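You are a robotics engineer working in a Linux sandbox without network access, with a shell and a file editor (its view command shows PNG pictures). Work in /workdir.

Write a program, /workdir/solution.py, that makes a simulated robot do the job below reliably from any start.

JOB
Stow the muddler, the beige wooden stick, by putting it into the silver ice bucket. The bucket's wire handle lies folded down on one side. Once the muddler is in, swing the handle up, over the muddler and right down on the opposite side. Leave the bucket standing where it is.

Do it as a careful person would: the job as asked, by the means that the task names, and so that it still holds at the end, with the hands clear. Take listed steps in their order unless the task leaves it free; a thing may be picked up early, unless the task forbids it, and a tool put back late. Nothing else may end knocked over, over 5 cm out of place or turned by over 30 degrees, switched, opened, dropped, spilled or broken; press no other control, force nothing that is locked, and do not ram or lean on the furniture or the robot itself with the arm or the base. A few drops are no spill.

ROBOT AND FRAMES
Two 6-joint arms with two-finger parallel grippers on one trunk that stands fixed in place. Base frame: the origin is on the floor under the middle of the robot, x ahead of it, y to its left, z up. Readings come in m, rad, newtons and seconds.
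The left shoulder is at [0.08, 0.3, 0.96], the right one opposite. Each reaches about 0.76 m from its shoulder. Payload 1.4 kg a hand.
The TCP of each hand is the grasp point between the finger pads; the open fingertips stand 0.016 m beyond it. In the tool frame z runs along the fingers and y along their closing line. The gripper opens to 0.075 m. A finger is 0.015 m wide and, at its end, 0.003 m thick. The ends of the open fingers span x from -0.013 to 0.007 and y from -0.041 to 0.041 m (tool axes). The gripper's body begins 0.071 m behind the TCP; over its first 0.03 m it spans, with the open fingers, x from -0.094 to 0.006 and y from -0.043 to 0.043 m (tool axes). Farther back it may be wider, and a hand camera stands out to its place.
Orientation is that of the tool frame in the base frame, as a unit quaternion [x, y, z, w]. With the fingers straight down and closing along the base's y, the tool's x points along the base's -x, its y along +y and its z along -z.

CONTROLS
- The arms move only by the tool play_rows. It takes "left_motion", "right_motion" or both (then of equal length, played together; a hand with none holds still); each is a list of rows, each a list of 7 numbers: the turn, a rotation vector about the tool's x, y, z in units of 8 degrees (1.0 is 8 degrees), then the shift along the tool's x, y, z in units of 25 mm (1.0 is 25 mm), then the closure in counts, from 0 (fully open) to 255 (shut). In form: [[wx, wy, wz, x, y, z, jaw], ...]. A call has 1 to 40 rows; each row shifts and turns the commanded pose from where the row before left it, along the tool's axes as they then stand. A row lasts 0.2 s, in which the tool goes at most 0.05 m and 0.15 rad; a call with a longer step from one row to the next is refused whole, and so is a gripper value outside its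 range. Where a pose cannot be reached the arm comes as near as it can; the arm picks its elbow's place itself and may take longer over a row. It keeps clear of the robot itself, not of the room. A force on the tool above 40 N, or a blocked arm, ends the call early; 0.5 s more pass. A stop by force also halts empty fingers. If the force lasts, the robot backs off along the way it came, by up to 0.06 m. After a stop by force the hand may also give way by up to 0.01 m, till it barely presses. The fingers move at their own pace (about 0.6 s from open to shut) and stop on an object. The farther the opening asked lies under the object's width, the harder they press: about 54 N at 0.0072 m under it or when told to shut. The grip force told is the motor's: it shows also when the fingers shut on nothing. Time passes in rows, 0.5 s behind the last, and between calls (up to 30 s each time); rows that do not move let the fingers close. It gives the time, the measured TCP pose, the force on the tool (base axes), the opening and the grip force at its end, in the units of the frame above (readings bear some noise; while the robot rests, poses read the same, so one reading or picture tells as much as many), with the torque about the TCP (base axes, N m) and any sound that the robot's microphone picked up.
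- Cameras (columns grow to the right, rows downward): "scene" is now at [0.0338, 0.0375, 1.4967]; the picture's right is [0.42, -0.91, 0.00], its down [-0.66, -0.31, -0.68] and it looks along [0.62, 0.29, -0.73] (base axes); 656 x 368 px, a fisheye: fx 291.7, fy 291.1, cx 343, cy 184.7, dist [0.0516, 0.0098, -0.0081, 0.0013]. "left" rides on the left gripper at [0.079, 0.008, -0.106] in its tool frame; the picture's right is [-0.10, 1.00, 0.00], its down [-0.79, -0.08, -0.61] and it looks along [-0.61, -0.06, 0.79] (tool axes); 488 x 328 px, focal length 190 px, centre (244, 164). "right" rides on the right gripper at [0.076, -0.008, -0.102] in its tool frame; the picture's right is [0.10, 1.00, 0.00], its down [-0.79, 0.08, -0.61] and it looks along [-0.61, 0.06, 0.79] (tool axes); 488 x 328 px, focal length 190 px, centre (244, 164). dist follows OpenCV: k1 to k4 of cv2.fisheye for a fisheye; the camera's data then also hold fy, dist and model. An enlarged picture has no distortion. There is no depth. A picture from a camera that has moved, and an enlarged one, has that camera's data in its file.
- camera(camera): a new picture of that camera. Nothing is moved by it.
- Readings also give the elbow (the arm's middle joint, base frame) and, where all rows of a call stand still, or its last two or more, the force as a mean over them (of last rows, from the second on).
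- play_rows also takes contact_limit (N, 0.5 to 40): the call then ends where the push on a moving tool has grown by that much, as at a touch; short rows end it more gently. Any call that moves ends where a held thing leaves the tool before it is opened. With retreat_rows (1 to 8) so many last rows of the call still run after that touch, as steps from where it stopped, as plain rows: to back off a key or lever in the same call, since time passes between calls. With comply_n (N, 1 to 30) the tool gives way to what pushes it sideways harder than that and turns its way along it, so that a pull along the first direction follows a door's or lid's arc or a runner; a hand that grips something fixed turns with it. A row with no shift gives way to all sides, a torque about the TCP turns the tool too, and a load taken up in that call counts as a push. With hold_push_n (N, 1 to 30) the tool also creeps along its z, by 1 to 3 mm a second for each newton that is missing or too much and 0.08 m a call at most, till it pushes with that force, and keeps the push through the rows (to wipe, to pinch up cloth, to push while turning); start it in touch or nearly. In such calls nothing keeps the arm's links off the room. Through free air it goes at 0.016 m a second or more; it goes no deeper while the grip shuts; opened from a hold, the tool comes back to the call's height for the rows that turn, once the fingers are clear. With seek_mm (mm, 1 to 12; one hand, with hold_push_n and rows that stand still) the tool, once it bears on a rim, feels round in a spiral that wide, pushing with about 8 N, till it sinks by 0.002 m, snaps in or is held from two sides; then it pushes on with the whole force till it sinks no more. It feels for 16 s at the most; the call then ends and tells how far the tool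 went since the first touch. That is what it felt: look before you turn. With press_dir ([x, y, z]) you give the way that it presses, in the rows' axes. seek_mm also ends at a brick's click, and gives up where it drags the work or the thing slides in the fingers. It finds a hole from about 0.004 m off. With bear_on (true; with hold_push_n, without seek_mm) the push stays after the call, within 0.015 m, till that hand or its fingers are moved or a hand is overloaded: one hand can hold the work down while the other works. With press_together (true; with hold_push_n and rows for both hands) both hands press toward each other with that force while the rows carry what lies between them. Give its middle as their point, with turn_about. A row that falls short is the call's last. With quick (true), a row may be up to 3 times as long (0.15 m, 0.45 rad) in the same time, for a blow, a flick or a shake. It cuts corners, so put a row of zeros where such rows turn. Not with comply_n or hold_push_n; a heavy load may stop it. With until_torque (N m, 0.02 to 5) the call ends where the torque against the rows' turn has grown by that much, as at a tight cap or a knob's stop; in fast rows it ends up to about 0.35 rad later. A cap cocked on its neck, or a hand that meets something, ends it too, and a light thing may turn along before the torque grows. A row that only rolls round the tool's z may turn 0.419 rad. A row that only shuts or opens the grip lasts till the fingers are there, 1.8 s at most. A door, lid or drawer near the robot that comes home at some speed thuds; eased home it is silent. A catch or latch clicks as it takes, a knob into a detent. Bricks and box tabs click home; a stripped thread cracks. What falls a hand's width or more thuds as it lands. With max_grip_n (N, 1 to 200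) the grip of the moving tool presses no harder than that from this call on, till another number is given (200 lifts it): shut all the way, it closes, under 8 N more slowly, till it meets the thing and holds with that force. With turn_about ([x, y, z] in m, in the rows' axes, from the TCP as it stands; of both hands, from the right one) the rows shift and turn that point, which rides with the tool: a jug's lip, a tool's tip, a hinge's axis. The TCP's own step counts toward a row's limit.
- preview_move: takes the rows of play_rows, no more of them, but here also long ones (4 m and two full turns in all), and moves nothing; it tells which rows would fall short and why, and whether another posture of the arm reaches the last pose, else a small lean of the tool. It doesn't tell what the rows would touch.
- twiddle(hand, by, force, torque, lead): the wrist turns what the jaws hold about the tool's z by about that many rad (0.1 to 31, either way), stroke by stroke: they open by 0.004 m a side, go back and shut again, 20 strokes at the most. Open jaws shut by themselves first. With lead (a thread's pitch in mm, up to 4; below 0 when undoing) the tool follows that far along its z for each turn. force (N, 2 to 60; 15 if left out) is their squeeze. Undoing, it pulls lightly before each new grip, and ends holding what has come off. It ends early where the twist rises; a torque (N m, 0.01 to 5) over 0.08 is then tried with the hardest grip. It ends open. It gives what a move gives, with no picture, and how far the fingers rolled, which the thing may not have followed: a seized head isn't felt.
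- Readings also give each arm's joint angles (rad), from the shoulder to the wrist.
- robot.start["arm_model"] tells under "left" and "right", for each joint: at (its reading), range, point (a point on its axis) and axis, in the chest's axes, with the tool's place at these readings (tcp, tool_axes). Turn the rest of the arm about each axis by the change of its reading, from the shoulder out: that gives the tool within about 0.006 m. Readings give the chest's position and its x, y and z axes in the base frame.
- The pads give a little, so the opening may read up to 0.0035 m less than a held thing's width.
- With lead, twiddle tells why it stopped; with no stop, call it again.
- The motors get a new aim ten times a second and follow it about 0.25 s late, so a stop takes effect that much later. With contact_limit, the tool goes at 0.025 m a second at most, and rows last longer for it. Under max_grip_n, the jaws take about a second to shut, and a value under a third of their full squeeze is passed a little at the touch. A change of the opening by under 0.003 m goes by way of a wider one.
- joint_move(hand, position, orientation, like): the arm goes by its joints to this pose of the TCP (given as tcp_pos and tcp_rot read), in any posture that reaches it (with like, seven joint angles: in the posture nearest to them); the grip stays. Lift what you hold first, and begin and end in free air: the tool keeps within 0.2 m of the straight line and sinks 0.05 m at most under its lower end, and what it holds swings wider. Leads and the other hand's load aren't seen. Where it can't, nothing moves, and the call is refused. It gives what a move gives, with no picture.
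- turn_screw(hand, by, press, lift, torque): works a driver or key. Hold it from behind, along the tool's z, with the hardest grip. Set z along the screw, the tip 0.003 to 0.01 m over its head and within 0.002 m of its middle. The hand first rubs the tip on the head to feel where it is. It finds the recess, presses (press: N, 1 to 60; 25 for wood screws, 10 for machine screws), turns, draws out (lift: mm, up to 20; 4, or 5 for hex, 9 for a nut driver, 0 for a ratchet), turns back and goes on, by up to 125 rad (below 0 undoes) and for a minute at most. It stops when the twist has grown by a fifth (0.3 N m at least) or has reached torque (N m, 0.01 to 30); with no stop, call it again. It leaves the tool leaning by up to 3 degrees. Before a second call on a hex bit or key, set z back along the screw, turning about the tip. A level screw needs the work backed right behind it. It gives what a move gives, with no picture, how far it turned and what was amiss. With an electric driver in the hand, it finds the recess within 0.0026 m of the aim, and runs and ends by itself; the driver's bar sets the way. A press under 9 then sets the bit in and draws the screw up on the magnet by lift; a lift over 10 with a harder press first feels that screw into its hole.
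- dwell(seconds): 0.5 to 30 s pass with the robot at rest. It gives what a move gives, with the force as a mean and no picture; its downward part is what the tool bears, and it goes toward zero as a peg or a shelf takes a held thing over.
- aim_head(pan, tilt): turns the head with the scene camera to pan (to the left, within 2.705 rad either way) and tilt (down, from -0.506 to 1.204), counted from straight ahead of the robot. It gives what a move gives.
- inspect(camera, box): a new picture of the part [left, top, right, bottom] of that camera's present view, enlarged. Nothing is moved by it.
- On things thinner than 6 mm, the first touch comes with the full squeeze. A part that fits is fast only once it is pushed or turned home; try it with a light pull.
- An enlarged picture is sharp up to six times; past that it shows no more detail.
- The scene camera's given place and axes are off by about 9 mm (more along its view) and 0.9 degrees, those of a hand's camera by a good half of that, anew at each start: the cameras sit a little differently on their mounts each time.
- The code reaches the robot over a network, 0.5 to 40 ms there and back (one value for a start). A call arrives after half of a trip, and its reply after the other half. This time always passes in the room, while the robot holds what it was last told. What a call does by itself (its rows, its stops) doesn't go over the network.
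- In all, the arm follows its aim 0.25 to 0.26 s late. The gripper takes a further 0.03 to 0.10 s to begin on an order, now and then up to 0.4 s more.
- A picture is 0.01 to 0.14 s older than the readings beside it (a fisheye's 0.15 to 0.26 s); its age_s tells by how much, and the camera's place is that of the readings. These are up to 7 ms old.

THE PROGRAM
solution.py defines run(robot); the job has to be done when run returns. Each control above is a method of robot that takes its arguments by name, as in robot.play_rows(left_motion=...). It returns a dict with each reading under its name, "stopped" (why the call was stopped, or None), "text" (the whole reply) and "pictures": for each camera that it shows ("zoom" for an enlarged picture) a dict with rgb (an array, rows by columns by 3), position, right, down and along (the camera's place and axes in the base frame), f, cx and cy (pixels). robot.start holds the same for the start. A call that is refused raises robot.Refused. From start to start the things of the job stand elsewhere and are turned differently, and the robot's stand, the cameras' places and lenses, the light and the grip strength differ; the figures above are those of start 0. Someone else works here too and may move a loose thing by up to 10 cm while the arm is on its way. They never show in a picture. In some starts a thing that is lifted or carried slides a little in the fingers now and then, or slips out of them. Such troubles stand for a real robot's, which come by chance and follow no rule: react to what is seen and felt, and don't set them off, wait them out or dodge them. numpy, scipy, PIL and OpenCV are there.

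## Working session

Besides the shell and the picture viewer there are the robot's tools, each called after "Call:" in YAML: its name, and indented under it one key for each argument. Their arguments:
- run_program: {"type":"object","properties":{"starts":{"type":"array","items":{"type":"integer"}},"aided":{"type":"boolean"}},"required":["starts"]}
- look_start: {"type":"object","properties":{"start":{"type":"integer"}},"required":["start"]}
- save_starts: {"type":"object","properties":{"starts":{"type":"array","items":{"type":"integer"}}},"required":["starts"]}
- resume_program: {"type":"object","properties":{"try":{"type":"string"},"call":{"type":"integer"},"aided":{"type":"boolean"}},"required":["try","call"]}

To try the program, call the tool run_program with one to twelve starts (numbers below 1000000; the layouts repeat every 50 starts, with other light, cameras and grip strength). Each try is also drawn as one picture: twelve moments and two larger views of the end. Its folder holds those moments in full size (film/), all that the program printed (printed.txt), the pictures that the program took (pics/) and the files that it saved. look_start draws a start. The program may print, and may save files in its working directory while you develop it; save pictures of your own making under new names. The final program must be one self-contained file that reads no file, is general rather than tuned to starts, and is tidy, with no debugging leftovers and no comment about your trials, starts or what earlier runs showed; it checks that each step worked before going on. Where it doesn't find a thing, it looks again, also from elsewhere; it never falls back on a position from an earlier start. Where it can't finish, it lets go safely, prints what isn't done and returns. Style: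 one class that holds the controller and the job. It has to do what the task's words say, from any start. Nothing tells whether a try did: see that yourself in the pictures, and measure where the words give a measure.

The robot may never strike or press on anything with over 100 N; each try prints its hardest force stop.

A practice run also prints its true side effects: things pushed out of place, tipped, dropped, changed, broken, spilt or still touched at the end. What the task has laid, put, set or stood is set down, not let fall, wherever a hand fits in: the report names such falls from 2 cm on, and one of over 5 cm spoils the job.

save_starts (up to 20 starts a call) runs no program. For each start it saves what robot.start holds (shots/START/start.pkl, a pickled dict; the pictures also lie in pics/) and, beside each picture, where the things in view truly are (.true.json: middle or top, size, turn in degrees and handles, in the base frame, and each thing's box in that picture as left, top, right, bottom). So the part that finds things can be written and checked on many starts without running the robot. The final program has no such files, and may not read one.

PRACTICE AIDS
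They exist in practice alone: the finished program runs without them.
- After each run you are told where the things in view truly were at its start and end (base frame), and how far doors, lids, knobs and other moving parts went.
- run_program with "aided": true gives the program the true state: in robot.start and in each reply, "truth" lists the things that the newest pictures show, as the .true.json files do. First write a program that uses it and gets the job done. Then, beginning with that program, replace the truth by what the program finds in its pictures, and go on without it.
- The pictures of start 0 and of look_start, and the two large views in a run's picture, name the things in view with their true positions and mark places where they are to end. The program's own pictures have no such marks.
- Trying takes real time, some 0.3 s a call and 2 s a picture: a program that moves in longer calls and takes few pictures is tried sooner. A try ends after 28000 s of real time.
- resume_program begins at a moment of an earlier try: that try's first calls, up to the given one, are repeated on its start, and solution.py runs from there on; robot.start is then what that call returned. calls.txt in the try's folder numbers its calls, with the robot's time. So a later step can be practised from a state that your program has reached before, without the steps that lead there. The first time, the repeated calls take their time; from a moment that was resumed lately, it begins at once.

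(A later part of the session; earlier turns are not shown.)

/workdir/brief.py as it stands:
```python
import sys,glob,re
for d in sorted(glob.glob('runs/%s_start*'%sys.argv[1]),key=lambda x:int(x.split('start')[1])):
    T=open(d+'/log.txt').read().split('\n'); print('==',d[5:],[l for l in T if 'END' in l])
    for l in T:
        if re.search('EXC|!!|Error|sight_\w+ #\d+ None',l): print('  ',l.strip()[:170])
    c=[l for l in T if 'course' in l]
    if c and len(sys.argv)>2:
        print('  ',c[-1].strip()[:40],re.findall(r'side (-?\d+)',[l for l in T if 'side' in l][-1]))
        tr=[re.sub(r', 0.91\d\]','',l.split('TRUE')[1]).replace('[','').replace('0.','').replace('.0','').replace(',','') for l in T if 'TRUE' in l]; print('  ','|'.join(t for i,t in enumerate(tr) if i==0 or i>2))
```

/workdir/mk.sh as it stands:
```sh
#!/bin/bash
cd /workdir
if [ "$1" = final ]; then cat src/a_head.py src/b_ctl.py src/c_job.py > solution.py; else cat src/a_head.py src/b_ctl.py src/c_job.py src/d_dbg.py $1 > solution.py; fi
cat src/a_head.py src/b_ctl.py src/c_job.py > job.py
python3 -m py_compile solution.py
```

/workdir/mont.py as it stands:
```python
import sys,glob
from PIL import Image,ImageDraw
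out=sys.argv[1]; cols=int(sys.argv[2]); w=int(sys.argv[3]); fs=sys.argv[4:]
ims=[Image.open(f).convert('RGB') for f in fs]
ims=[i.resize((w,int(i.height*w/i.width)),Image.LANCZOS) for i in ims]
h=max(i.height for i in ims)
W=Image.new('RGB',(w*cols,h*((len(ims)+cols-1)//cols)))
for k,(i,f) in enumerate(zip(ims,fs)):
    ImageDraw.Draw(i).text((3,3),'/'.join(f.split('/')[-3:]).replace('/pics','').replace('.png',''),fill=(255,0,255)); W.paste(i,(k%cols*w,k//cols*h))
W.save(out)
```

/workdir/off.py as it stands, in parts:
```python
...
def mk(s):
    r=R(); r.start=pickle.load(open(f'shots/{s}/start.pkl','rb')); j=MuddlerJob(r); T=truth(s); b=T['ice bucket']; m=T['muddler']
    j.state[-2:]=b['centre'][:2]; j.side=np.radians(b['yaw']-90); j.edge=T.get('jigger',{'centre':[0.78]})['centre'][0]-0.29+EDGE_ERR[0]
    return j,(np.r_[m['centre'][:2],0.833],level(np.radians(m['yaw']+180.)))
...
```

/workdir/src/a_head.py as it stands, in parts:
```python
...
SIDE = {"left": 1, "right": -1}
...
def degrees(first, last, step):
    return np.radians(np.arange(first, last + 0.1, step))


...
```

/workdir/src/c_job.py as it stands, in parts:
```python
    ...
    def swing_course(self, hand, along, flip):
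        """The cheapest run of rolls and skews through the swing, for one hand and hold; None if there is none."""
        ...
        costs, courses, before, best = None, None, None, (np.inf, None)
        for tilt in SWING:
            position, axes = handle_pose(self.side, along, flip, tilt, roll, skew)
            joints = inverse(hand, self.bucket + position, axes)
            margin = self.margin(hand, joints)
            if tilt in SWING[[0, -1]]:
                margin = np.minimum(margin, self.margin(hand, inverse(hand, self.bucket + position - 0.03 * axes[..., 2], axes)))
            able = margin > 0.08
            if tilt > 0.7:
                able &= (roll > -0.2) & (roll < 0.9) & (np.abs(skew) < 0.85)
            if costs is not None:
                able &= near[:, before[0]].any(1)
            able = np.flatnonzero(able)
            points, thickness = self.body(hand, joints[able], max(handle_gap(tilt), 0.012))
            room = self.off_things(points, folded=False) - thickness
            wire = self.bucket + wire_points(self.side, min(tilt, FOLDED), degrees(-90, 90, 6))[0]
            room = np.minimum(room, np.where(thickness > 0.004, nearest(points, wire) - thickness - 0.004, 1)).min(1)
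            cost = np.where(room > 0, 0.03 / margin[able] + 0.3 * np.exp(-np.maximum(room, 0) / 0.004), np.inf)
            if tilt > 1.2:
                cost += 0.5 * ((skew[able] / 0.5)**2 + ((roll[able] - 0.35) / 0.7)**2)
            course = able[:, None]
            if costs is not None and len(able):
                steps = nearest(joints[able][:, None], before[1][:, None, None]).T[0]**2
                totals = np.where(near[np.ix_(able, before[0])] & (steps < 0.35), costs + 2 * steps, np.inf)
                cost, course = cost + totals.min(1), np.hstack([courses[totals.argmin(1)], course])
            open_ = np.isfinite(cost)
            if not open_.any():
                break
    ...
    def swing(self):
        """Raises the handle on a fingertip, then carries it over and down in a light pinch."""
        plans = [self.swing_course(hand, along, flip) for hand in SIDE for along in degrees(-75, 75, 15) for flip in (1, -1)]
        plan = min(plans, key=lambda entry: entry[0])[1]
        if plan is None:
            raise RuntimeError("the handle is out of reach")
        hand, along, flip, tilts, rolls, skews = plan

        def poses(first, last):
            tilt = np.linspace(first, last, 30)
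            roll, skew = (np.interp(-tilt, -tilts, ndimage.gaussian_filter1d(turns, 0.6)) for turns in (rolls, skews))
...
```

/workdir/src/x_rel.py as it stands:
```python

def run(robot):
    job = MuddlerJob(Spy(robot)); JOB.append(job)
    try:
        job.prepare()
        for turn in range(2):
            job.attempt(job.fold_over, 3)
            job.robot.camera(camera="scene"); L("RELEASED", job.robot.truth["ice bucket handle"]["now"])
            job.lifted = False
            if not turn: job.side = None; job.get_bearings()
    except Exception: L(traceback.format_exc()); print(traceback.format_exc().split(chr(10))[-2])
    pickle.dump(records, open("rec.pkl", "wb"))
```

```bash
cd /workdir; python3 - <<'E'
p='src/c_job.py'; s=open(p).read()
s=s.replace('''            if tilt > 1.2:
                cost += 0.5''','''            if tilt > 0.7:
                cost += (np.maximum(roll[able] - np.interp(tilt, [0.85, 1.6], [0, 0.7]), 0) / 0.25)**2
            if tilt > 1.2:
                cost += 0.5''').replace("degrees(-75, 75, 15)","degrees(-60, 60, 15)")
open(p,'w').write(s)
E
./mk.sh src/x_rel.py; cat > t.py <<'E'
from off import *
for s,side in ((31,None),(29,None),(15,None),(2,None),(25,None),(21,None),(13,-20),(17,11),(39,0),(0,None),(3,None)):
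    j,_=mk(s)
    if side is not None: j.side=np.radians(side)
    c,pl=min([j.swing_course(hand,al,fl) for hand in SIDE for al in degrees(-60,60,15) for fl in (1,-1)],key=lambda e:e[0])
    print(s,round(np.degrees(j.side))%360,'%.1f'%c,pl and (pl[0],round(np.degrees(pl[1])),pl[2],*np.degrees(pl[4:]).round().astype(int)))
E
python3 -W ignore t.py | sed 's/array//g; s/  */ /g'
```

```text
31 332 12.4 ('right', -45, 1, ([ 10, 10, 10, 10, 10, 0, 0, 0, 0, -10, -20, -30, -30, -30, -40, -40]), ([48, 48, 48, 48, 48, 48, 48, 48, 48, 48, 48, 48, 48, 48, 60, 60]))
29 281 3.8 ('right', -15, 1, ([ 20, 20, 10, 0, -10, -10, -10, -30, -50, -60, -70, -80, -90, -100, -110, -120]), ([12, 12, 12, 12, 12, 24, 36, 36, 36, 48, 48, 48, 48, 48, 48, 48]))
15 85 3.8 ('left', 15, -1, ([ 30, 30, 20, 10, 0, -10, 0, -10, -30, -50, -70, -90, -100, -110, -120, -130]), ([-24, -24, -24, -24, -24, -24, -36, -36, -36, -36, -36, -36, -36, -36, -36, -36]))
2 78 2.6 ('left', 15, -1, ([ 40, 40, 30, 20, 10, 0, 0, -20, -40, -60, -80, -100, -110, -120, -130, -140]), ([-12, -12, -12, -12, -12, -12, -12, -12, -12, -12, -12, -12, -12, -12, -12, -12]))
25 256 5.0 ('left', -30, 1, ([ 20, 20, 10, 0, 10, 0, 0, 0, -10, -20, -30, -40, -50, -50, -50, -50]), ([12, 12, 12, 12, 24, 24, 24, 36, 36, 36, 36, 36, 36, 36, 36, 36]))
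21 256 3.6 ('left', -15, 1, ([ 30, 30, 20, 20, 10, 0, 0, -10, -30, -50, -70, -90, -100, -110, -120, -130]), ([24, 24, 24, 24, 24, 24, 24, 24, 24, 24, 24, 24, 24, 24, 24, 24]))
13 340 13.1 ('right', -45, 1, ([ 10, 10, 10, 10, 10, 0, 0, 0, 0, 0, -10, -20, -20, -30, -40, -40]), ([48, 48, 48, 48, 48, 48, 48, 48, 48, 48, 48, 48, 48, 48, 60, 60]))
17 11 23.8 ('left', 60, -1, ([20, 20, 20, 20, 30, 20, 10, 20, 30, 30, 30, 20, 10, 10, 10]), ([-48, -48, -48, -48, -48, -48, -36, -36, -36, -24, -12, -12, -12, -12, -12]))
39 0 22.5 ('right', -60, 1, ([20, 20, 20, 20, 30, 20, 10, 20, 30, 30, 30, 20, 10, 10, 10]), ([48, 48, 48, 48, 48, 48, 36, 36, 36, 24, 12, 12, 12, 12, 12]))
0 220 2.4 ('left', -15, 1, ([ 30, 30, 20, 10, 0, -10, 0, -20, -40, -60, -80, -100, -110, -120, -130, -140]), ([ 0, 0, 0, 0, 0, 0, 12, 12, 12, 12, 12, 12, 12, 12, 12, 12]))
3 239 2.5 ('right', 0, 1, ([ 30, 30, 20, 10, 0, -10, -10, -30, -50, -70, -90, -110, -120, -130, -140, -140]), ([ 0, 0, 0, 0, 0, 0, 12, 12, 12, 12, 12, 12, 24, 24, 24, 24]))
```

```bash
cd /workdir; ./mk.sh
```

```text
(no output)
```

Call:
run_program:
  starts: [31,29,15,25,21,2]
  aided: true

```text
start 31: the program ran to its end; ended at 291 s after 113 calls; force stops 0; side effects: none; picture: runs/030_start31/film.png
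truly, at the start (base frame, m): muddler middle [0.732, -0.173, 0.834], turned -108.0 degrees; ice bucket middle [0.652, 0.087, 0.915], turned 62.0 degrees; top tool unit drawer middle [0.78, -0.222, 0.692], slid to 0.0 (shut 0.0, open 0.475); jigger middle [0.83, -0.335, 0.864], turned -90.0 degrees
truly, at the end (base frame, m): ice bucket middle [0.647, 0.095, 0.915], turned 66.0 degrees; ice bucket handle middle [0.588, 0.12, 0.987], turned to -93.0 degrees (shut 93.0, open -93.0); shot glass middle [0.835, 0.43, 0.85], turned -90.0 degrees; shot glass middle [0.835, 0.51, 0.85], turned -90.0 degrees; jigger middle [0.83, -0.335, 0.864], turned -90.0 degrees; tumbler middle [0.845, -0.45, 0.866], turned -90.0 degrees; cocktail cherry middle [0.829, 0.266, 0.833], turned -40.0 degrees
truly, parts that move: top tool unit drawer slides from 0 (shut) to 475 (open) mm: 0 at the start, 0 to 0 on the way, 0 at the end; ice bucket handle turns from 93 (shut) to -93 (open) degrees: 93 at the start, -93 to 93 on the way, -93 at the end; second tool unit drawer slides from 0 (shut) to 475 (open) mm: 0 at the start, 0 to 0 on the way, 0 at the end; third tool unit drawer slides from 0 (shut) to 475 (open) mm: 0 at the start, 0 to 0 on the way, 0 at the end
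Done: the muddler is in the bucket and the handle lies on the other side.

start 29: the program ran to its end; ended at 481 s after 196 calls; force stops 0; side effects: none; picture: runs/030_start29/film.png
truly, at the start (base frame, m): muddler middle [0.663, -0.137, 0.834], turned 83.0 degrees; ice bucket middle [0.593, 0.101, 0.915], turned 11.0 degrees; ice bucket handle middle [0.604, 0.038, 0.987], turned to 93.0 degrees (shut 93.0, open -93.0); jigger middle [0.78, -0.285, 0.864], turned -90.0 degrees; garnish dish middle [0.795, 0.28, 0.835], turned -88.0 degrees; top tool unit drawer middle [0.73, -0.172, 0.692], slid to 0.0 (shut 0.0, open 0.475); tumbler middle [0.795, -0.4, 0.866], turned -90.0 degrees
truly, at the end (base frame, m): muddler middle [0.574, 0.096, 0.902], turned 145.0 degrees; ice bucket middle [0.576, 0.094, 0.915], turned 0.0 degrees; ice bucket handle middle [0.575, 0.158, 0.987], turned to -93.0 degrees (shut 93.0, open -93.0); tumbler middle [0.795, -0.4, 0.866], turned -90.0 degrees; shot glass middle [0.785, 0.48, 0.85], turned -90.0 degrees; jigger middle [0.78, -0.285, 0.864], turned -90.0 degrees; cocktail cherry middle [0.779, 0.316, 0.833], turned -40.0 degrees; shot glass middle [0.785, 0.56, 0.85], turned -90.0 degrees; tumbler middle [0.807, -0.52, 0.866], turned -90.0 degrees; cocktail cherry middle [0.811, 0.35, 0.833], turned -90.0 degrees; cocktail cherry middle [0.779, 0.248, 0.833], turned 60.0 degrees; garnish dish middle [0.795, 0.28, 0.835], turned -88.0 degrees; cocktail cherry middle [0.811, 0.282, 0.833], turned 10.0 degrees; tumbler middle [0.795, -0.64, 0.866], turned -90.0 degrees
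truly, parts that move: ice bucket handle turns from 93 (shut) to -93 (open) degrees: 93 at the start, -93 to 93 on the way, -93 at the end; top tool unit drawer slides from 0 (shut) to 475 (open) mm: 0 at the start, 0 to 0 on the way, 0 at the end; second tool unit drawer slides from 0 (shut) to 475 (open) mm: 0 at the start, 0 to 0 on the way, 0 at the end
Done: the muddler is in the bucket and the handle lies on the other side.

start 15: the program ran to its end; ended at 276 s after 116 calls; force stops 0; side effects: none; picture: runs/030_start15/film.png
truly, at the start (base frame, m): muddler middle [0.668, -0.171, 0.834], turned -125.0 degrees; ice bucket middle [0.607, 0.146, 0.915], turned 175.0 degrees; ice bucket handle middle [0.614, 0.209, 0.987], turned to 93.0 degrees (shut 93.0, open -93.0); jigger middle [0.83, -0.235, 0.864], turned -90.0 degrees
truly, at the end (base frame, m): muddler middle [0.598, 0.143, 0.904], turned -33.0 degrees; ice bucket middle [0.607, 0.147, 0.915], turned 171.0 degrees; ice bucket handle middle [0.598, 0.083, 0.987], turned to -93.0 degrees (shut 93.0, open -93.0); cocktail cherry middle [0.829, 0.366, 0.833], turned -40.0 degrees; shot glass middle [0.835, 0.53, 0.85], turned -90.0 degrees; tumbler middle [0.845, -0.35, 0.866], turned -90.0 degrees; tumbler middle [0.857, -0.47, 0.866], turned -90.0 degrees
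truly, parts that move: ice bucket handle turns from 93 (shut) to -93 (open) degrees: 93 at the start, -93 to 93 on the way, -93 at the end; top tool unit drawer slides from 0 (shut) to 475 (open) mm: 0 at the start, 0 to 0 on the way, 0 at the end; second tool unit drawer slides from 0 (shut) to 475 (open) mm: 0 at the start, 0 to 0 on the way, 0 at the end; third tool unit drawer slides from 0 (shut) to 475 (open) mm: 0 at the start, 0 to 0 on the way, 0 at the end
Done: the muddler is in the bucket and the handle lies on the other side.

start 25: the program ran to its end; ended at 297 s after 115 calls; force stops 0; side effects: none; picture: runs/030_start25/film.png
truly, at the start (base frame, m): muddler middle [0.669, -0.195, 0.834], turned 91.0 degrees; ice bucket middle [0.639, 0.148, 0.915], turned -14.0 degrees; ice bucket handle middle [0.623, 0.086, 0.987], turned to 93.0 degrees (shut 93.0, open -93.0); jigger middle [0.83, -0.285, 0.864], turned -90.0 degrees; top tool unit drawer middle [0.78, -0.172, 0.692], slid to 0.0 (shut 0.0, open 0.475)
truly, at the end (base frame, m): muddler middle [0.636, 0.156, 0.905], turned -36.0 degrees; ice bucket middle [0.641, 0.156, 0.915], turned -10.0 degrees; ice bucket handle middle [0.652, 0.219, 0.987], turned to -93.0 degrees (shut 93.0, open -93.0); shot glass middle [0.835, 0.48, 0.85], turned -90.0 degrees; cocktail cherry middle [0.829, 0.316, 0.833], turned -40.0 degrees; tumbler middle [0.845, -0.4, 0.866], turned -90.0 degrees; shot glass middle [0.835, 0.56, 0.85], turned -90.0 degrees
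truly, parts that move: ice bucket handle turns from 93 (shut) to -93 (open) degrees: 93 at the start, -93 to 93 on the way, -93 at the end; top tool unit drawer slides from 0 (shut) to 475 (open) mm: 0 at the start, 0 to 0 on the way, 0 at the end; second tool unit drawer slides from 0 (shut) to 475 (open) mm: 0 at the start, 0 to 0 on the way, 0 at the end; third tool unit drawer slides from 0 (shut) to 475 (open) mm: 0 at the start, 0 to 0 on the way, 0 at the end
Done: the muddler is in the bucket and the handle lies on the other side.

start 21: the program ran to its end; ended at 318 s after 122 calls; force stops 0; side effects: none; picture: runs/030_start21/film.png
truly, at the start (base frame, m): muddler middle [0.661, -0.119, 0.834], turned 118.0 degrees; ice bucket middle [0.563, 0.196, 0.915], turned -14.0 degrees; ice bucket handle middle [0.547, 0.134, 0.987], turned to 93.0 degrees (shut 93.0, open -93.0); tumbler middle [0.795, -0.3, 0.866], turned -90.0 degrees; jigger middle [0.78, -0.185, 0.864], turned -90.0 degrees; tumbler middle [0.807, -0.42, 0.866], turned -90.0 degrees; top tool unit drawer middle [0.73, -0.072, 0.692], slid to 0.0 (shut 0.0, open 0.475)
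truly, at the end (base frame, m): muddler middle [0.561, 0.208, 0.905], turned 5.0 degrees; ice bucket middle [0.566, 0.203, 0.915], turned -18.0 degrees; ice bucket handle middle [0.584, 0.265, 0.987], turned to -93.0 degrees (shut 93.0, open -93.0); ice cube middle [0.606, 0.186, 0.836], turned -11.0 degrees; cocktail cherry middle [0.779, 0.416, 0.833], turned -40.0 degrees; garnish dish middle [0.795, 0.38, 0.835], turned -88.0 degrees; tumbler middle [0.807, -0.42, 0.866], turned -90.0 degrees; tumbler middle [0.795, -0.54, 0.866], turned -90.0 degrees; cocktail cherry middle [0.811, 0.45, 0.833], turned -90.0 degrees; cocktail cherry middle [0.811, 0.382, 0.833], turned 10.0 degrees; shot glass middle [0.785, 0.58, 0.85], turned -90.0 degrees; tumbler middle [0.795, -0.3, 0.866], turned -90.0 degrees; soda button middle [0.615, -0.79, 0.861], slid to -0.0 (shut 0.0, open 0.004); shot glass middle [0.785, 0.66, 0.85], turned -90.0 degrees
truly, parts that move: ice bucket handle turns from 93 (shut) to -93 (open) degrees: 93 at the start, -93 to 93 on the way, -93 at the end; top tool unit drawer slides from 0 (shut) to 475 (open) mm: 0 at the start, 0 to 0 on the way, 0 at the end; soda button slides from 0 (shut) to 4 (open) mm: -0 at the start, -0 to -0 on the way, -0 at the end; second tool unit drawer slides from 0 (shut) to 475 (open) mm: 0 at the start, 0 to 0 on the way, 0 at the end; third tool unit drawer slides from 0 (shut) to 475 (open) mm: 0 at the start, 0 to 0 on the way, 0 at the end
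Done: the muddler is in the bucket and the handle lies on the other side.

start 2: the program ran to its end; ended at 250 s after 103 calls; force stops 0; side effects: none; picture: runs/030_start2/film.png
truly, at the start (base frame, m): muddler middle [0.56, -0.212, 0.834], turned -131.0 degrees; ice bucket middle [0.495, 0.022, 0.915], turned 168.0 degrees; ice bucket handle middle [0.509, 0.084, 0.987], turned to 93.0 degrees (shut 93.0, open -93.0); jigger middle [0.68, -0.285, 0.864], turned -90.0 degrees; garnish dish middle [0.695, 0.28, 0.835], turned -88.0 degrees; tumbler middle [0.695, -0.4, 0.866], turned -90.0 degrees; ice cube middle [0.537, 0.013, 0.836], turned -5.0 degrees; top tool unit drawer middle [0.63, -0.172, 0.692], slid to 0.0 (shut 0.0, open 0.475); shot glass middle [0.685, 0.48, 0.85], turned -90.0 degrees; bar spoon middle [0.687, -0.04, 0.824], turned -88.0 degrees; tumbler middle [0.707, -0.52, 0.866], turned -90.0 degrees; shot glass middle [0.685, 0.56, 0.85], turned -90.0 degrees; second tool unit drawer middle [0.63, -0.172, 0.557], slid to 0.0 (shut 0.0, open 0.475)
truly, at the end (base frame, m): muddler middle [0.488, 0.017, 0.904], turned -37.0 degrees; ice bucket middle [0.492, 0.013, 0.915], turned 171.0 degrees; ice bucket handle middle [0.483, -0.05, 0.987], turned to -93.0 degrees (shut 93.0, open -93.0); shot glass middle [0.685, 0.48, 0.85], turned -90.0 degrees; tumbler middle [0.695, -0.4, 0.866], turned -90.0 degrees; tumbler middle [0.707, -0.52, 0.866], turned -90.0 degrees; jigger middle [0.68, -0.285, 0.864], turned -90.0 degrees; shot glass middle [0.685, 0.56, 0.85], turned -90.0 degrees; garnish dish middle [0.695, 0.28, 0.835], turned -88.0 degrees; tumbler middle [0.695, -0.64, 0.866], turned -90.0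 degrees; cocktail cherry middle [0.711, 0.214, 0.833], turned 110.0 degrees; ice cube middle [0.504, -0.029, 0.836], turned -61.0 degrees
truly, parts that move: ice bucket handle turns from 93 (shut) to -93 (open) degrees: 93 at the start, -93 to 93 on the way, -93 at the end; top tool unit drawer slides from 0 (shut) to 475 (open) mm: 0 at the start, 0 to 0 on the way, 0 at the end; second tool unit drawer slides from 0 (shut) to 475 (open) mm: 0 at the start, 0 to 0 on the way, 0 at the end; third tool unit drawer slides from 0 (shut) to 475 (open) mm: 0 at the start, 0 to 0 on the way, 0 at the end
Done: the muddler is in the bucket and the handle lies on the other side.
```

```bash
cd /workdir; python3 -W ignore brief.py 030 1; python3 mont.py o.png 3 500 $(for s in 31 29 15 25 21 2; do ls runs/030_start$s/pics/*_zoom.png | tail -1; done)
```

```text
== 030_start2 [' END t 250.2 calls 103']
   course 2.6 left 15.0 -1 -68.0 [  40   40 ['80']
    495 022 168 0 93| 495 022 168 0 93| 495 022 168 0 93| 495 021 169 0 56| 493 014 171 0 -67.7| 492 013 171 0 -93
== 030_start15 [' END t 276.0 calls 116']
   - sight_lying #32 None ('true', ([0.703, -0.099, 0.834], -126.0, 0), [0.31, 0.48]) 0.2s
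   EXC stow RuntimeError('the muddler could not be picked up') 938
   - sight_bucket #94 None ('B [0.6116 0.1457] true ([0.607, 0.146, 0.915], 85.0, 0, 93.0) side 85 bias (array([ 0.5,  0. , -0.6,  0.4, -0.7,  1.7]), np.float64(3.1))', [0.5
   course 3.8 left 15.0 -1 -68.0 [  30   30 ['85']
    607 146 175 0 93| 607 146 175 0 93| 607 146 175 0 93| 607 146 174 0 65| 607 147 171 0 -66.1| 607 147 171 0 -93
== 030_start21 [' END t 318.0 calls 122']
   !! 39 play_rows stopped in row 16 (right hand): the held thing left the tool; the commanded pose is now the measured one []
   EXC stow RuntimeError('a move of the right arm failed: the muddler slipped out of the fingers') 617
   EXC stow RuntimeError('the right arm cannot reach') 662
   course 3.5 left -15.0 1 -68.0 [  30   30 ['-106']
    563 196 -14 0 93| 563 196 -14 0 93| 563 196 -14 0 93| 564 197 -13 0 52.4| 566 202 -18 0 -65.7| 566 203 -18 0 -93
== 030_start25 [' END t 296.5 calls 115']
   course 5.0 left -30.0 1 -68.0 [ 30  30   ['-102']
    639 148 -14 0 93| 639 148 -14 0 93| 639 148 -14 0 93| 642 152 -14 0 57.9| 641 158 -11 0 -66.1| 641 156 -10 0 -93
== 030_start29 [' END t 480.8 calls 196']
   EXC fold_over RuntimeError('the handle is not between the fingers') 1157
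   !! 141 play_rows stopped in row 19 (right hand): the held thing left the tool; the commanded pose is now the measured one []
   EXC fold_over RuntimeError('a move of the right arm failed: stopped in row 19 (right hand): the held thing left the tool; the commanded pose is now the measured one') 617
   !! 143 play_rows stopped in row 9 (right hand): the held thing left the tool; the commanded pose is now the measured one []
   EXC draw_back RuntimeError('a move of the right arm failed: stopped in row 9 (right hand): the held thing left the tool; the commanded pose is now the measured one') 617
   course 3.0 right -15.0 1 -68.0 [  30   3 ['-91']
    593 101 11 0 93| 593 101 11 0 93| 593 101 11 0 93| 593 101 11 0 93| 593 101 11 0 93| 593 101 11 0 93| 593 101 11 0 93| 593 101 11 0 93| 593 101 11 0 93| 58 094 2 0 93| 58 094 2 0 93| 58 094 2 0 93| 58 094 2 0 93| 58 094 2 0 93| 581 105 924] 0 8 74.7| 576 09 -1 0 -62.1| 576 094 0 0 -93
== 030_start31 [' END t 290.9 calls 113']
   EXC stow RuntimeError('the right arm cannot reach') 662
   course 14.8 right -45.0 1 -68.0 [-10 -10 ['-25']
    652 087 62 0 93| 652 087 62 0 93| 652 087 62 0 93| 645 095 61 0 66.5| 646 096 65 0 -69.1| 647 095 66 0 -93
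```

View /workdir/o.png

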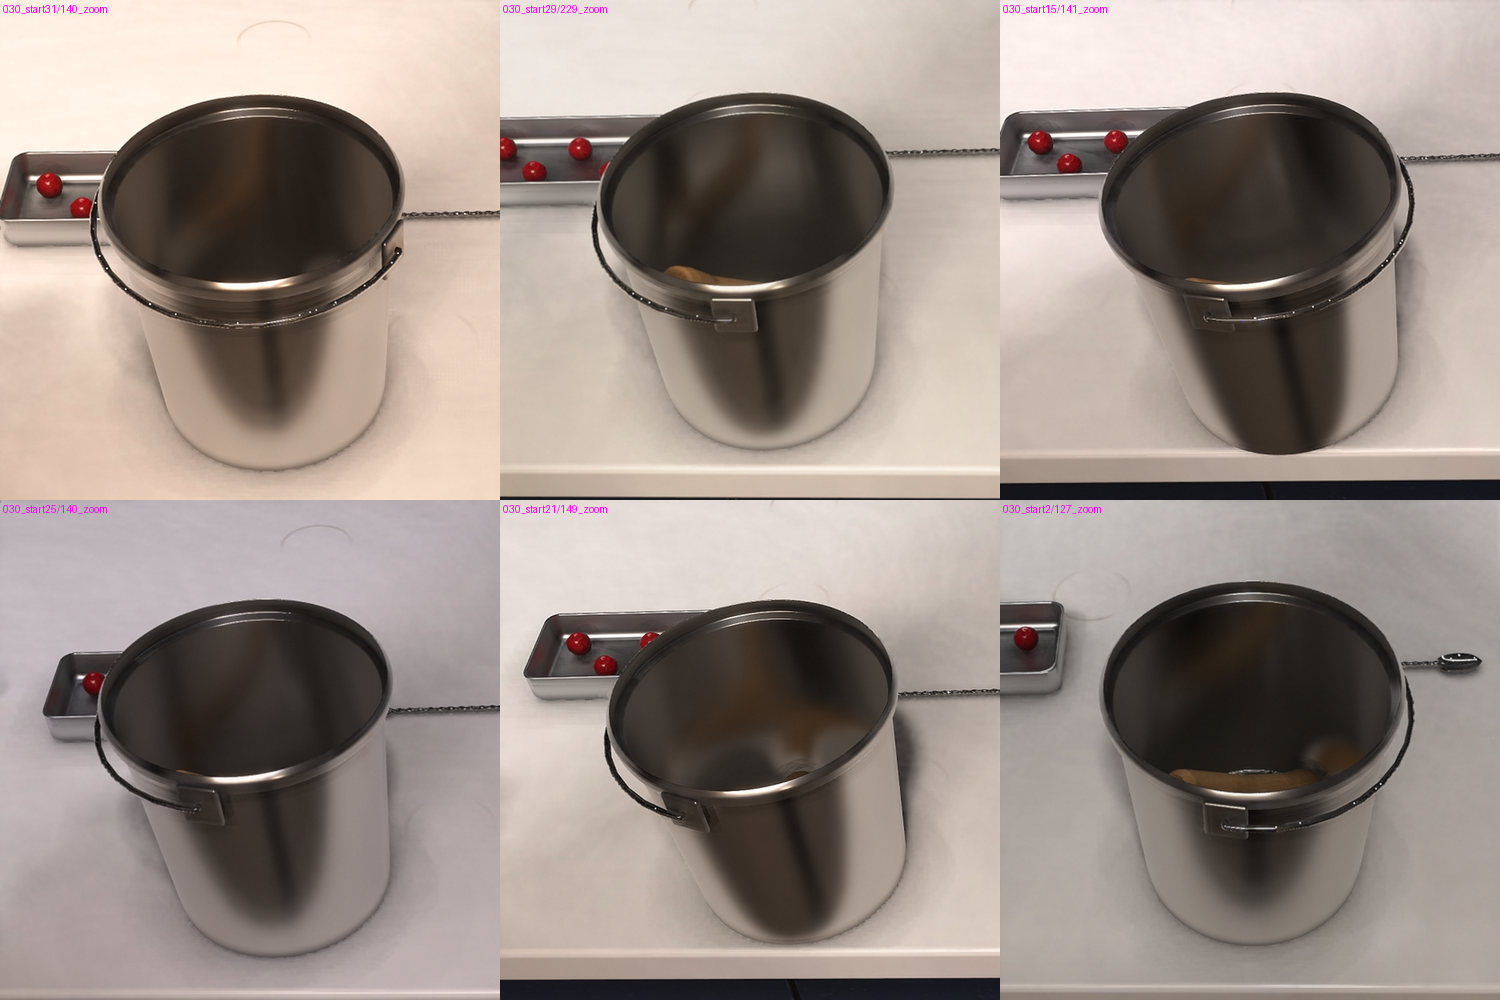

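```bash
cd /workdir; for s in 21 31; do echo == $s; awk '/> pick/{f=1} /< pick|EXC/{print; f=0} f' runs/030_start$s/log.txt | cut -c1-165 | grep -v "0.048,)"; done
```

```text
== 21
   > pick (right, ([ 0.666  -0.1134  0.833 ], [ 0.4568 -0.8895  0.    ])) call 28 t 78.7
     - plan_pick #28 (2.5288, (1, -0.0200, -1.2217, 0.5236))  0.0s
     . follow right #30 [ 0.627 -0.111  0.891] err [1.9 0.8 3.7] F [-3.2, -2.5, 0.0] gap 0.048
     - sight_lying #31 ([ 0.6682 -0.114   0.8282], [ 0.4781 -0.8783  0.    ]) ('true', ([0.661, -0.119, 0.834], 118.0, 0), [1.0, 0.77]) 0.2s
     . follow right #32 [ 0.639 -0.107  0.867] err [-0.4 -0.   0.2] F [-7.2, -1.6, 0.5] gap 0.048
     - sight_lying #33 ([ 0.6682 -0.1156  0.8297], [ 0.4763 -0.8793 -0.    ]) ('true', ([0.661, -0.119, 0.834], 118.0, 0), [0.97, 0.61]) 0.2s
     . follow right #34 [ 0.651 -0.102  0.83 ] err [ 0.2  2.6 17.5] F [-10.1, -4.0, 4.6] gap 0.0479
     - sight_lying #35 ([ 0.6656 -0.1112  0.8305], [ 0.4805 -0.877  -0.    ]) ('true', ([0.661, -0.119, 0.834], 118.0, 0), [0.99, 0.5]) 0.3s
     . follow right #36 [ 0.653 -0.101  0.827] err [-1.   2.1 20.8] F [-11.9, -3.3, 6.2] gap 0.0479
     - grip #37 None ('right', (0, 5), 0.0177, 6.7, 'F', [0.1, 0.6, 2.8]) 0.0s
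     - grip #38 None ('right', (0,), 0.0168, 57.4, 'F', [-1.7, -0.6, 3.9]) 0.0s
     !! 39 play_rows stopped in row 16 (right hand): the held thing left the tool; the commanded pose is now the measured one []
   EXC stow RuntimeError('a move of the right arm failed: the muddler slipped out of the fingers') 617
   > pick (right, ([ 0.6673 -0.1059  0.833 ], [ 0.56   -0.8285 -0.    ])) call 45 t 115.4
     - plan_pick #45 (2.3816, (1, -0.0200, 1.3963, 0.4363))  0.0s
     . follow right #47 [ 0.634 -0.105  0.891] err [1.6 0.3 2.4] F [-9.5, -5.1, -0.7] gap 0.0479
     - sight_lying #48 ([ 0.6667 -0.1004  0.829 ], [ 0.5777 -0.8162 -0.    ]) ('true', ([0.662, -0.111, 0.832], 125.0, 108), [1.0, 0.81]) 0.3s
     . follow right #49 [ 0.64  -0.094  0.867] err [1.8 0.1 3.9] F [-2.8, -1.7, 1.3] gap 0.0479
     - sight_lying #50 ([ 0.6669 -0.1     0.8305], [ 0.5779 -0.8161 -0.    ]) ('true', ([0.662, -0.111, 0.832], 125.0, 108), [0.99, 0.78]) 0.4s
     . follow right #51 [ 0.65  -0.087  0.831] err [-2.  -1.9 16.1] F [-15.5, -7.7, 4.6] gap 0.048
     - sight_lying #52 ([ 0.6691 -0.1024  0.8302], [ 0.5733 -0.8193  0.    ]) ('true', ([0.662, -0.111, 0.832], 125.0, 108), [0.97, 0.9]) 0.4s
     . follow right #53 [ 0.654 -0.084  0.828] err [-5.3 -4.1 18.8] F [-8.7, -3.7, 5.5] gap 0.048
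     - grip #54 None ('right', (0, 5), 0.0186, 6.6, 'F', [-5.9, -3.0, 3.6]) 0.0s
     - grip #55 None ('right', (0,), 0.0178, 57.2, 'F', [-6.9, -3.4, 2.2]) 0.0s
   EXC stow RuntimeError('the right arm cannot reach') 662
== 31
   > pick (right, ([ 0.7306 -0.1565  0.833 ], [0.2861 0.9582 0.    ])) call 29 t 79.5
     - plan_pick #29 (3.0427, (1, -0.0400, -0.8727, -0.5236))  0.0s
     . follow right #31 [ 0.687 -0.185  0.89 ] err [ 2.5 -0.6  4.6] F [-7.2, -1.1, 0.0] gap 0.0479
     - sight_lying #32 ([ 0.7458 -0.1523  0.8281], [ 0.2725  0.9621 -0.    ]) ('true', ([0.732, -0.173, 0.834], -108.0, 0), [0.97, 0.69]) 0.3s
     . follow right #33 [ 0.714 -0.185  0.866] err [-0.3 -0.1  0.5] F [-6.5, -0.2, 0.8] gap 0.0479
     - sight_lying #34 ([ 0.7435 -0.1642  0.8333], [ 0.285   0.9585 -0.    ]) ('true', ([0.732, -0.173, 0.834], -108.0, 0), [0.94, 0.36]) 0.4s
     . follow right #35 [ 0.724 -0.2    0.833] err [ 3.   4.2 16. ] F [-10.0, -1.0, 3.4] gap 0.0479
     - sight_lying #36 ([ 0.7443 -0.1649  0.8333], [ 0.286   0.9582 -0.    ]) ('true', ([0.732, -0.173, 0.834], -108.0, 0), [0.95, 0.35]) 0.4s
     . follow right #37 [ 0.727 -0.201  0.83 ] err [ 1.9  4.7 19.5] F [-7.1, 0.1, 4.2] gap 0.0479
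     - grip #38 None ('right', (0, 5), 0.0184, 7.5, 'F', [-1.0, 0.3, 2.8]) 0.0s
     - grip #39 None ('right', (0,), 0.018, 46.9, 'F', [-1.1, 0.4, 2.2]) 0.0s
   EXC stow RuntimeError('the right arm cannot reach') 662
```

```bash
cd /workdir; for s in 29; do echo == $s; awk '/> swing/{f=1} /< swing|EXC/{print; f=0} f' runs/030_start$s/log.txt | grep -v "0.44 " | uniq | sed 's/arr(180,)//; s/, 0.915//; s/true.*side//; s/np.float64//' | awk '/course/{c=$0; next} {if(c){print c; c=""} print}' | cut -c1-200 | head -48; done
```

```text
== 29
   > swing () call 75 t 194.9
     course 3.6 right -15.0 1 -68.0 [  20   20   10    0  -10  -10  -10  -30  -50  -70  -80  -90 -100 -110 -110 -120] [12 12 12 12 12 24 36 36 36 36 48 48 48 48 48 48]
       TRUE [0.593, 0.101] 11.0 0 93.0
     - grip #78 None ('right', (0.06,), 0.0596, 0.1, 'F', [3.4, -2.1, 1.4]) 0.0s
       TRUE [0.593, 0.101] 11.0 0 93.0
     . follow right #80 [ 0.57  -0.042  1.047] err [ 0.3 -0.4  6.7] F [-3.9, -0.9, 0.2] gap 0.0596
     - sight_bucket #81  ('B [0.594  0.0955]  -82 bias (array([-1.3,  0.3,  0.4,  1.5,  0.8,  0. ]), (1.4))', [0.94]) 0.2s
       TRUE [0.593, 0.101] 11.0 0 93.0
     . follow right #83 [ 0.573 -0.033  0.997] err [-0.9 -0.7 -1.5] F [-1.3, -1.0, 1.4] gap 0.0596
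     - find_bucket #86  ('B [0.594  0.0955]  -82 bias ', [0.82]) 0.7s
       TRUE [0.593, 0.101] 11.0 0 93.0
     . follow right #88 [ 0.579 -0.016  0.997] err [-0.5 -1.  -0.7] F [-6.9, -1.2, 0.0] gap 0.0596
     - sight_bucket #89  ('B [0.5998 0.0841]  -82 bias (array([-0.9,  0.2,  0.4,  1.6,  0.6, -0.3]), (1.4))', [0.61, 0.76]) 0.3s
       TRUE [0.593, 0.101] 11.0 0 93.0
     . follow right #91 [ 0.588 -0.016  0.997] err [-1.   0.8 -1.3] F [-7.7, -0.2, -0.2] gap 0.0596
       TRUE [0.593, 0.101] 11.0 0 93.0
     . follow right #94 [0.579 0.009 1.056] err [ 0.3  0.6 -2.1] F [6.1, 1.7, 0.5] gap 0.0155
     - grip #95 None ('right', (0, 2), 0.0, 0.2, 'F', [1.5, 0.3, -1.2]) 0.0s
   EXC fold_over RuntimeError('the handle is not between the fingers') 1157
   > swing () call 121 t 307.9
     course 3.6 right -15.0 1 -68.0 [  20   20   10    0  -10  -10  -10  -30  -50  -70  -80  -90 -100 -110 -110 -120] [12 12 12 12 12 24 36 36 36 36 48 48 48 48 48 48]
       TRUE [0.593, 0.101] 11.0 0 93.0
     - grip #124 None ('right', (0.06,), 0.0599, 0.0, 'F', [3.7, -1.4, 1.2]) 0.0s
       TRUE [0.593, 0.101] 11.0 0 93.0
     . follow right #126 [ 0.566 -0.041  1.047] err [-0.1  0.2  1.9] F [-4.1, -0.5, -0.1] gap 0.0599
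     - sight_bucket #127  ('B [0.5927 0.0949]  -83 bias (array([-1.3,  0.2,  0.6,  1.6,  0.9, -0.1]), (1.4))', [0.94]) 0.1s
       TRUE [0.593, 0.101] 11.0 0 93.0
     . follow right #129 [ 0.569 -0.031  0.997] err [-0.4 -0.8  0.1] F [0.8, -1.7, 2.5] gap 0.0599
     - find_bucket #132  ('B [0.5927 0.0949]  -83 bias ', [0.83]) 0.4s
       TRUE [0.593, 0.101] 11.0 0 93.0
     . follow right #134 [ 0.576 -0.014  0.997] err [-1.7 -0.2 -2. ] F [-6.6, -2.1, -0.7] gap 0.0599
     - find_bucket #137  ('B [0.5927 0.0949]  -83 bias ', [0.78]) 0.6s
       TRUE [0.593, 0.101] 11.0 0 93.0
     . follow right #139 [ 0.58  -0.003  0.997] err [ 0.3 -0.4 -0.1] F [-6.0, -2.2, -0.2] gap 0.0599
     !! 141 play_rows stopped in row 19 (right hand): the held thing left the tool; the commanded pose is now the measured one []
   EXC fold_over RuntimeError('a move of the right arm failed: stopped in row 19 (right hand): the held thing left the tool; the commanded pose is now the measured one') 617
   EXC draw_back RuntimeError('a move of the right arm failed: stopped in row 9 (right hand): the held thing left the tool; the commanded pose is now the measured one') 617
   > swing () call 168 t 425.7
     course 3.0 right -15.0 1 -68.0 [  30   30   20   10    0  -10  -10  -30  -50  -60  -70  -80  -90 -100 -110 -120] [12 12 12 12 12 12 24 24 24 36 48 48 48 48 48 48]
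       TRUE [0.58, 0.094] 2.0 0 93.0
     - grip #171 None ('right', (0.06,), 0.0597, 0.1, 'F', [3.7, 0.0, 1.3]) 0.0s
       TRUE [0.58, 0.094] 2.0 0 93.0
     . follow right #173 [ 0.538 -0.035  1.047] err [-0.9 -0.  -1.7] F [-2.4, -1.6, 0.5] gap 0.0597
     - sight_bucket #174  ('B [0.5808 0.0868]  -91 bias (array([-1.4,  0.2,  0.7,  1.3,  0.8,  0. ]), (1.5))', [0.92]) 0.2s
       TRUE [0.58, 0.094] 2.0 0 93.0
     . follow right #176 [ 0.542 -0.026  0.997] err [1.4 0.  1.8] F [1.4, 0.1, 2.0] gap 0.0597
     - sight_bucket #177  ('B [0.5805 0.0867]  -91 bias (array([-1.4,  0.2,  0.6,  1.4,  0.8,  0.1]), (1.5))', [0.81, 0.8]) 0.3s
       TRUE [0.58, 0.094] 2.0 0 93.0
```

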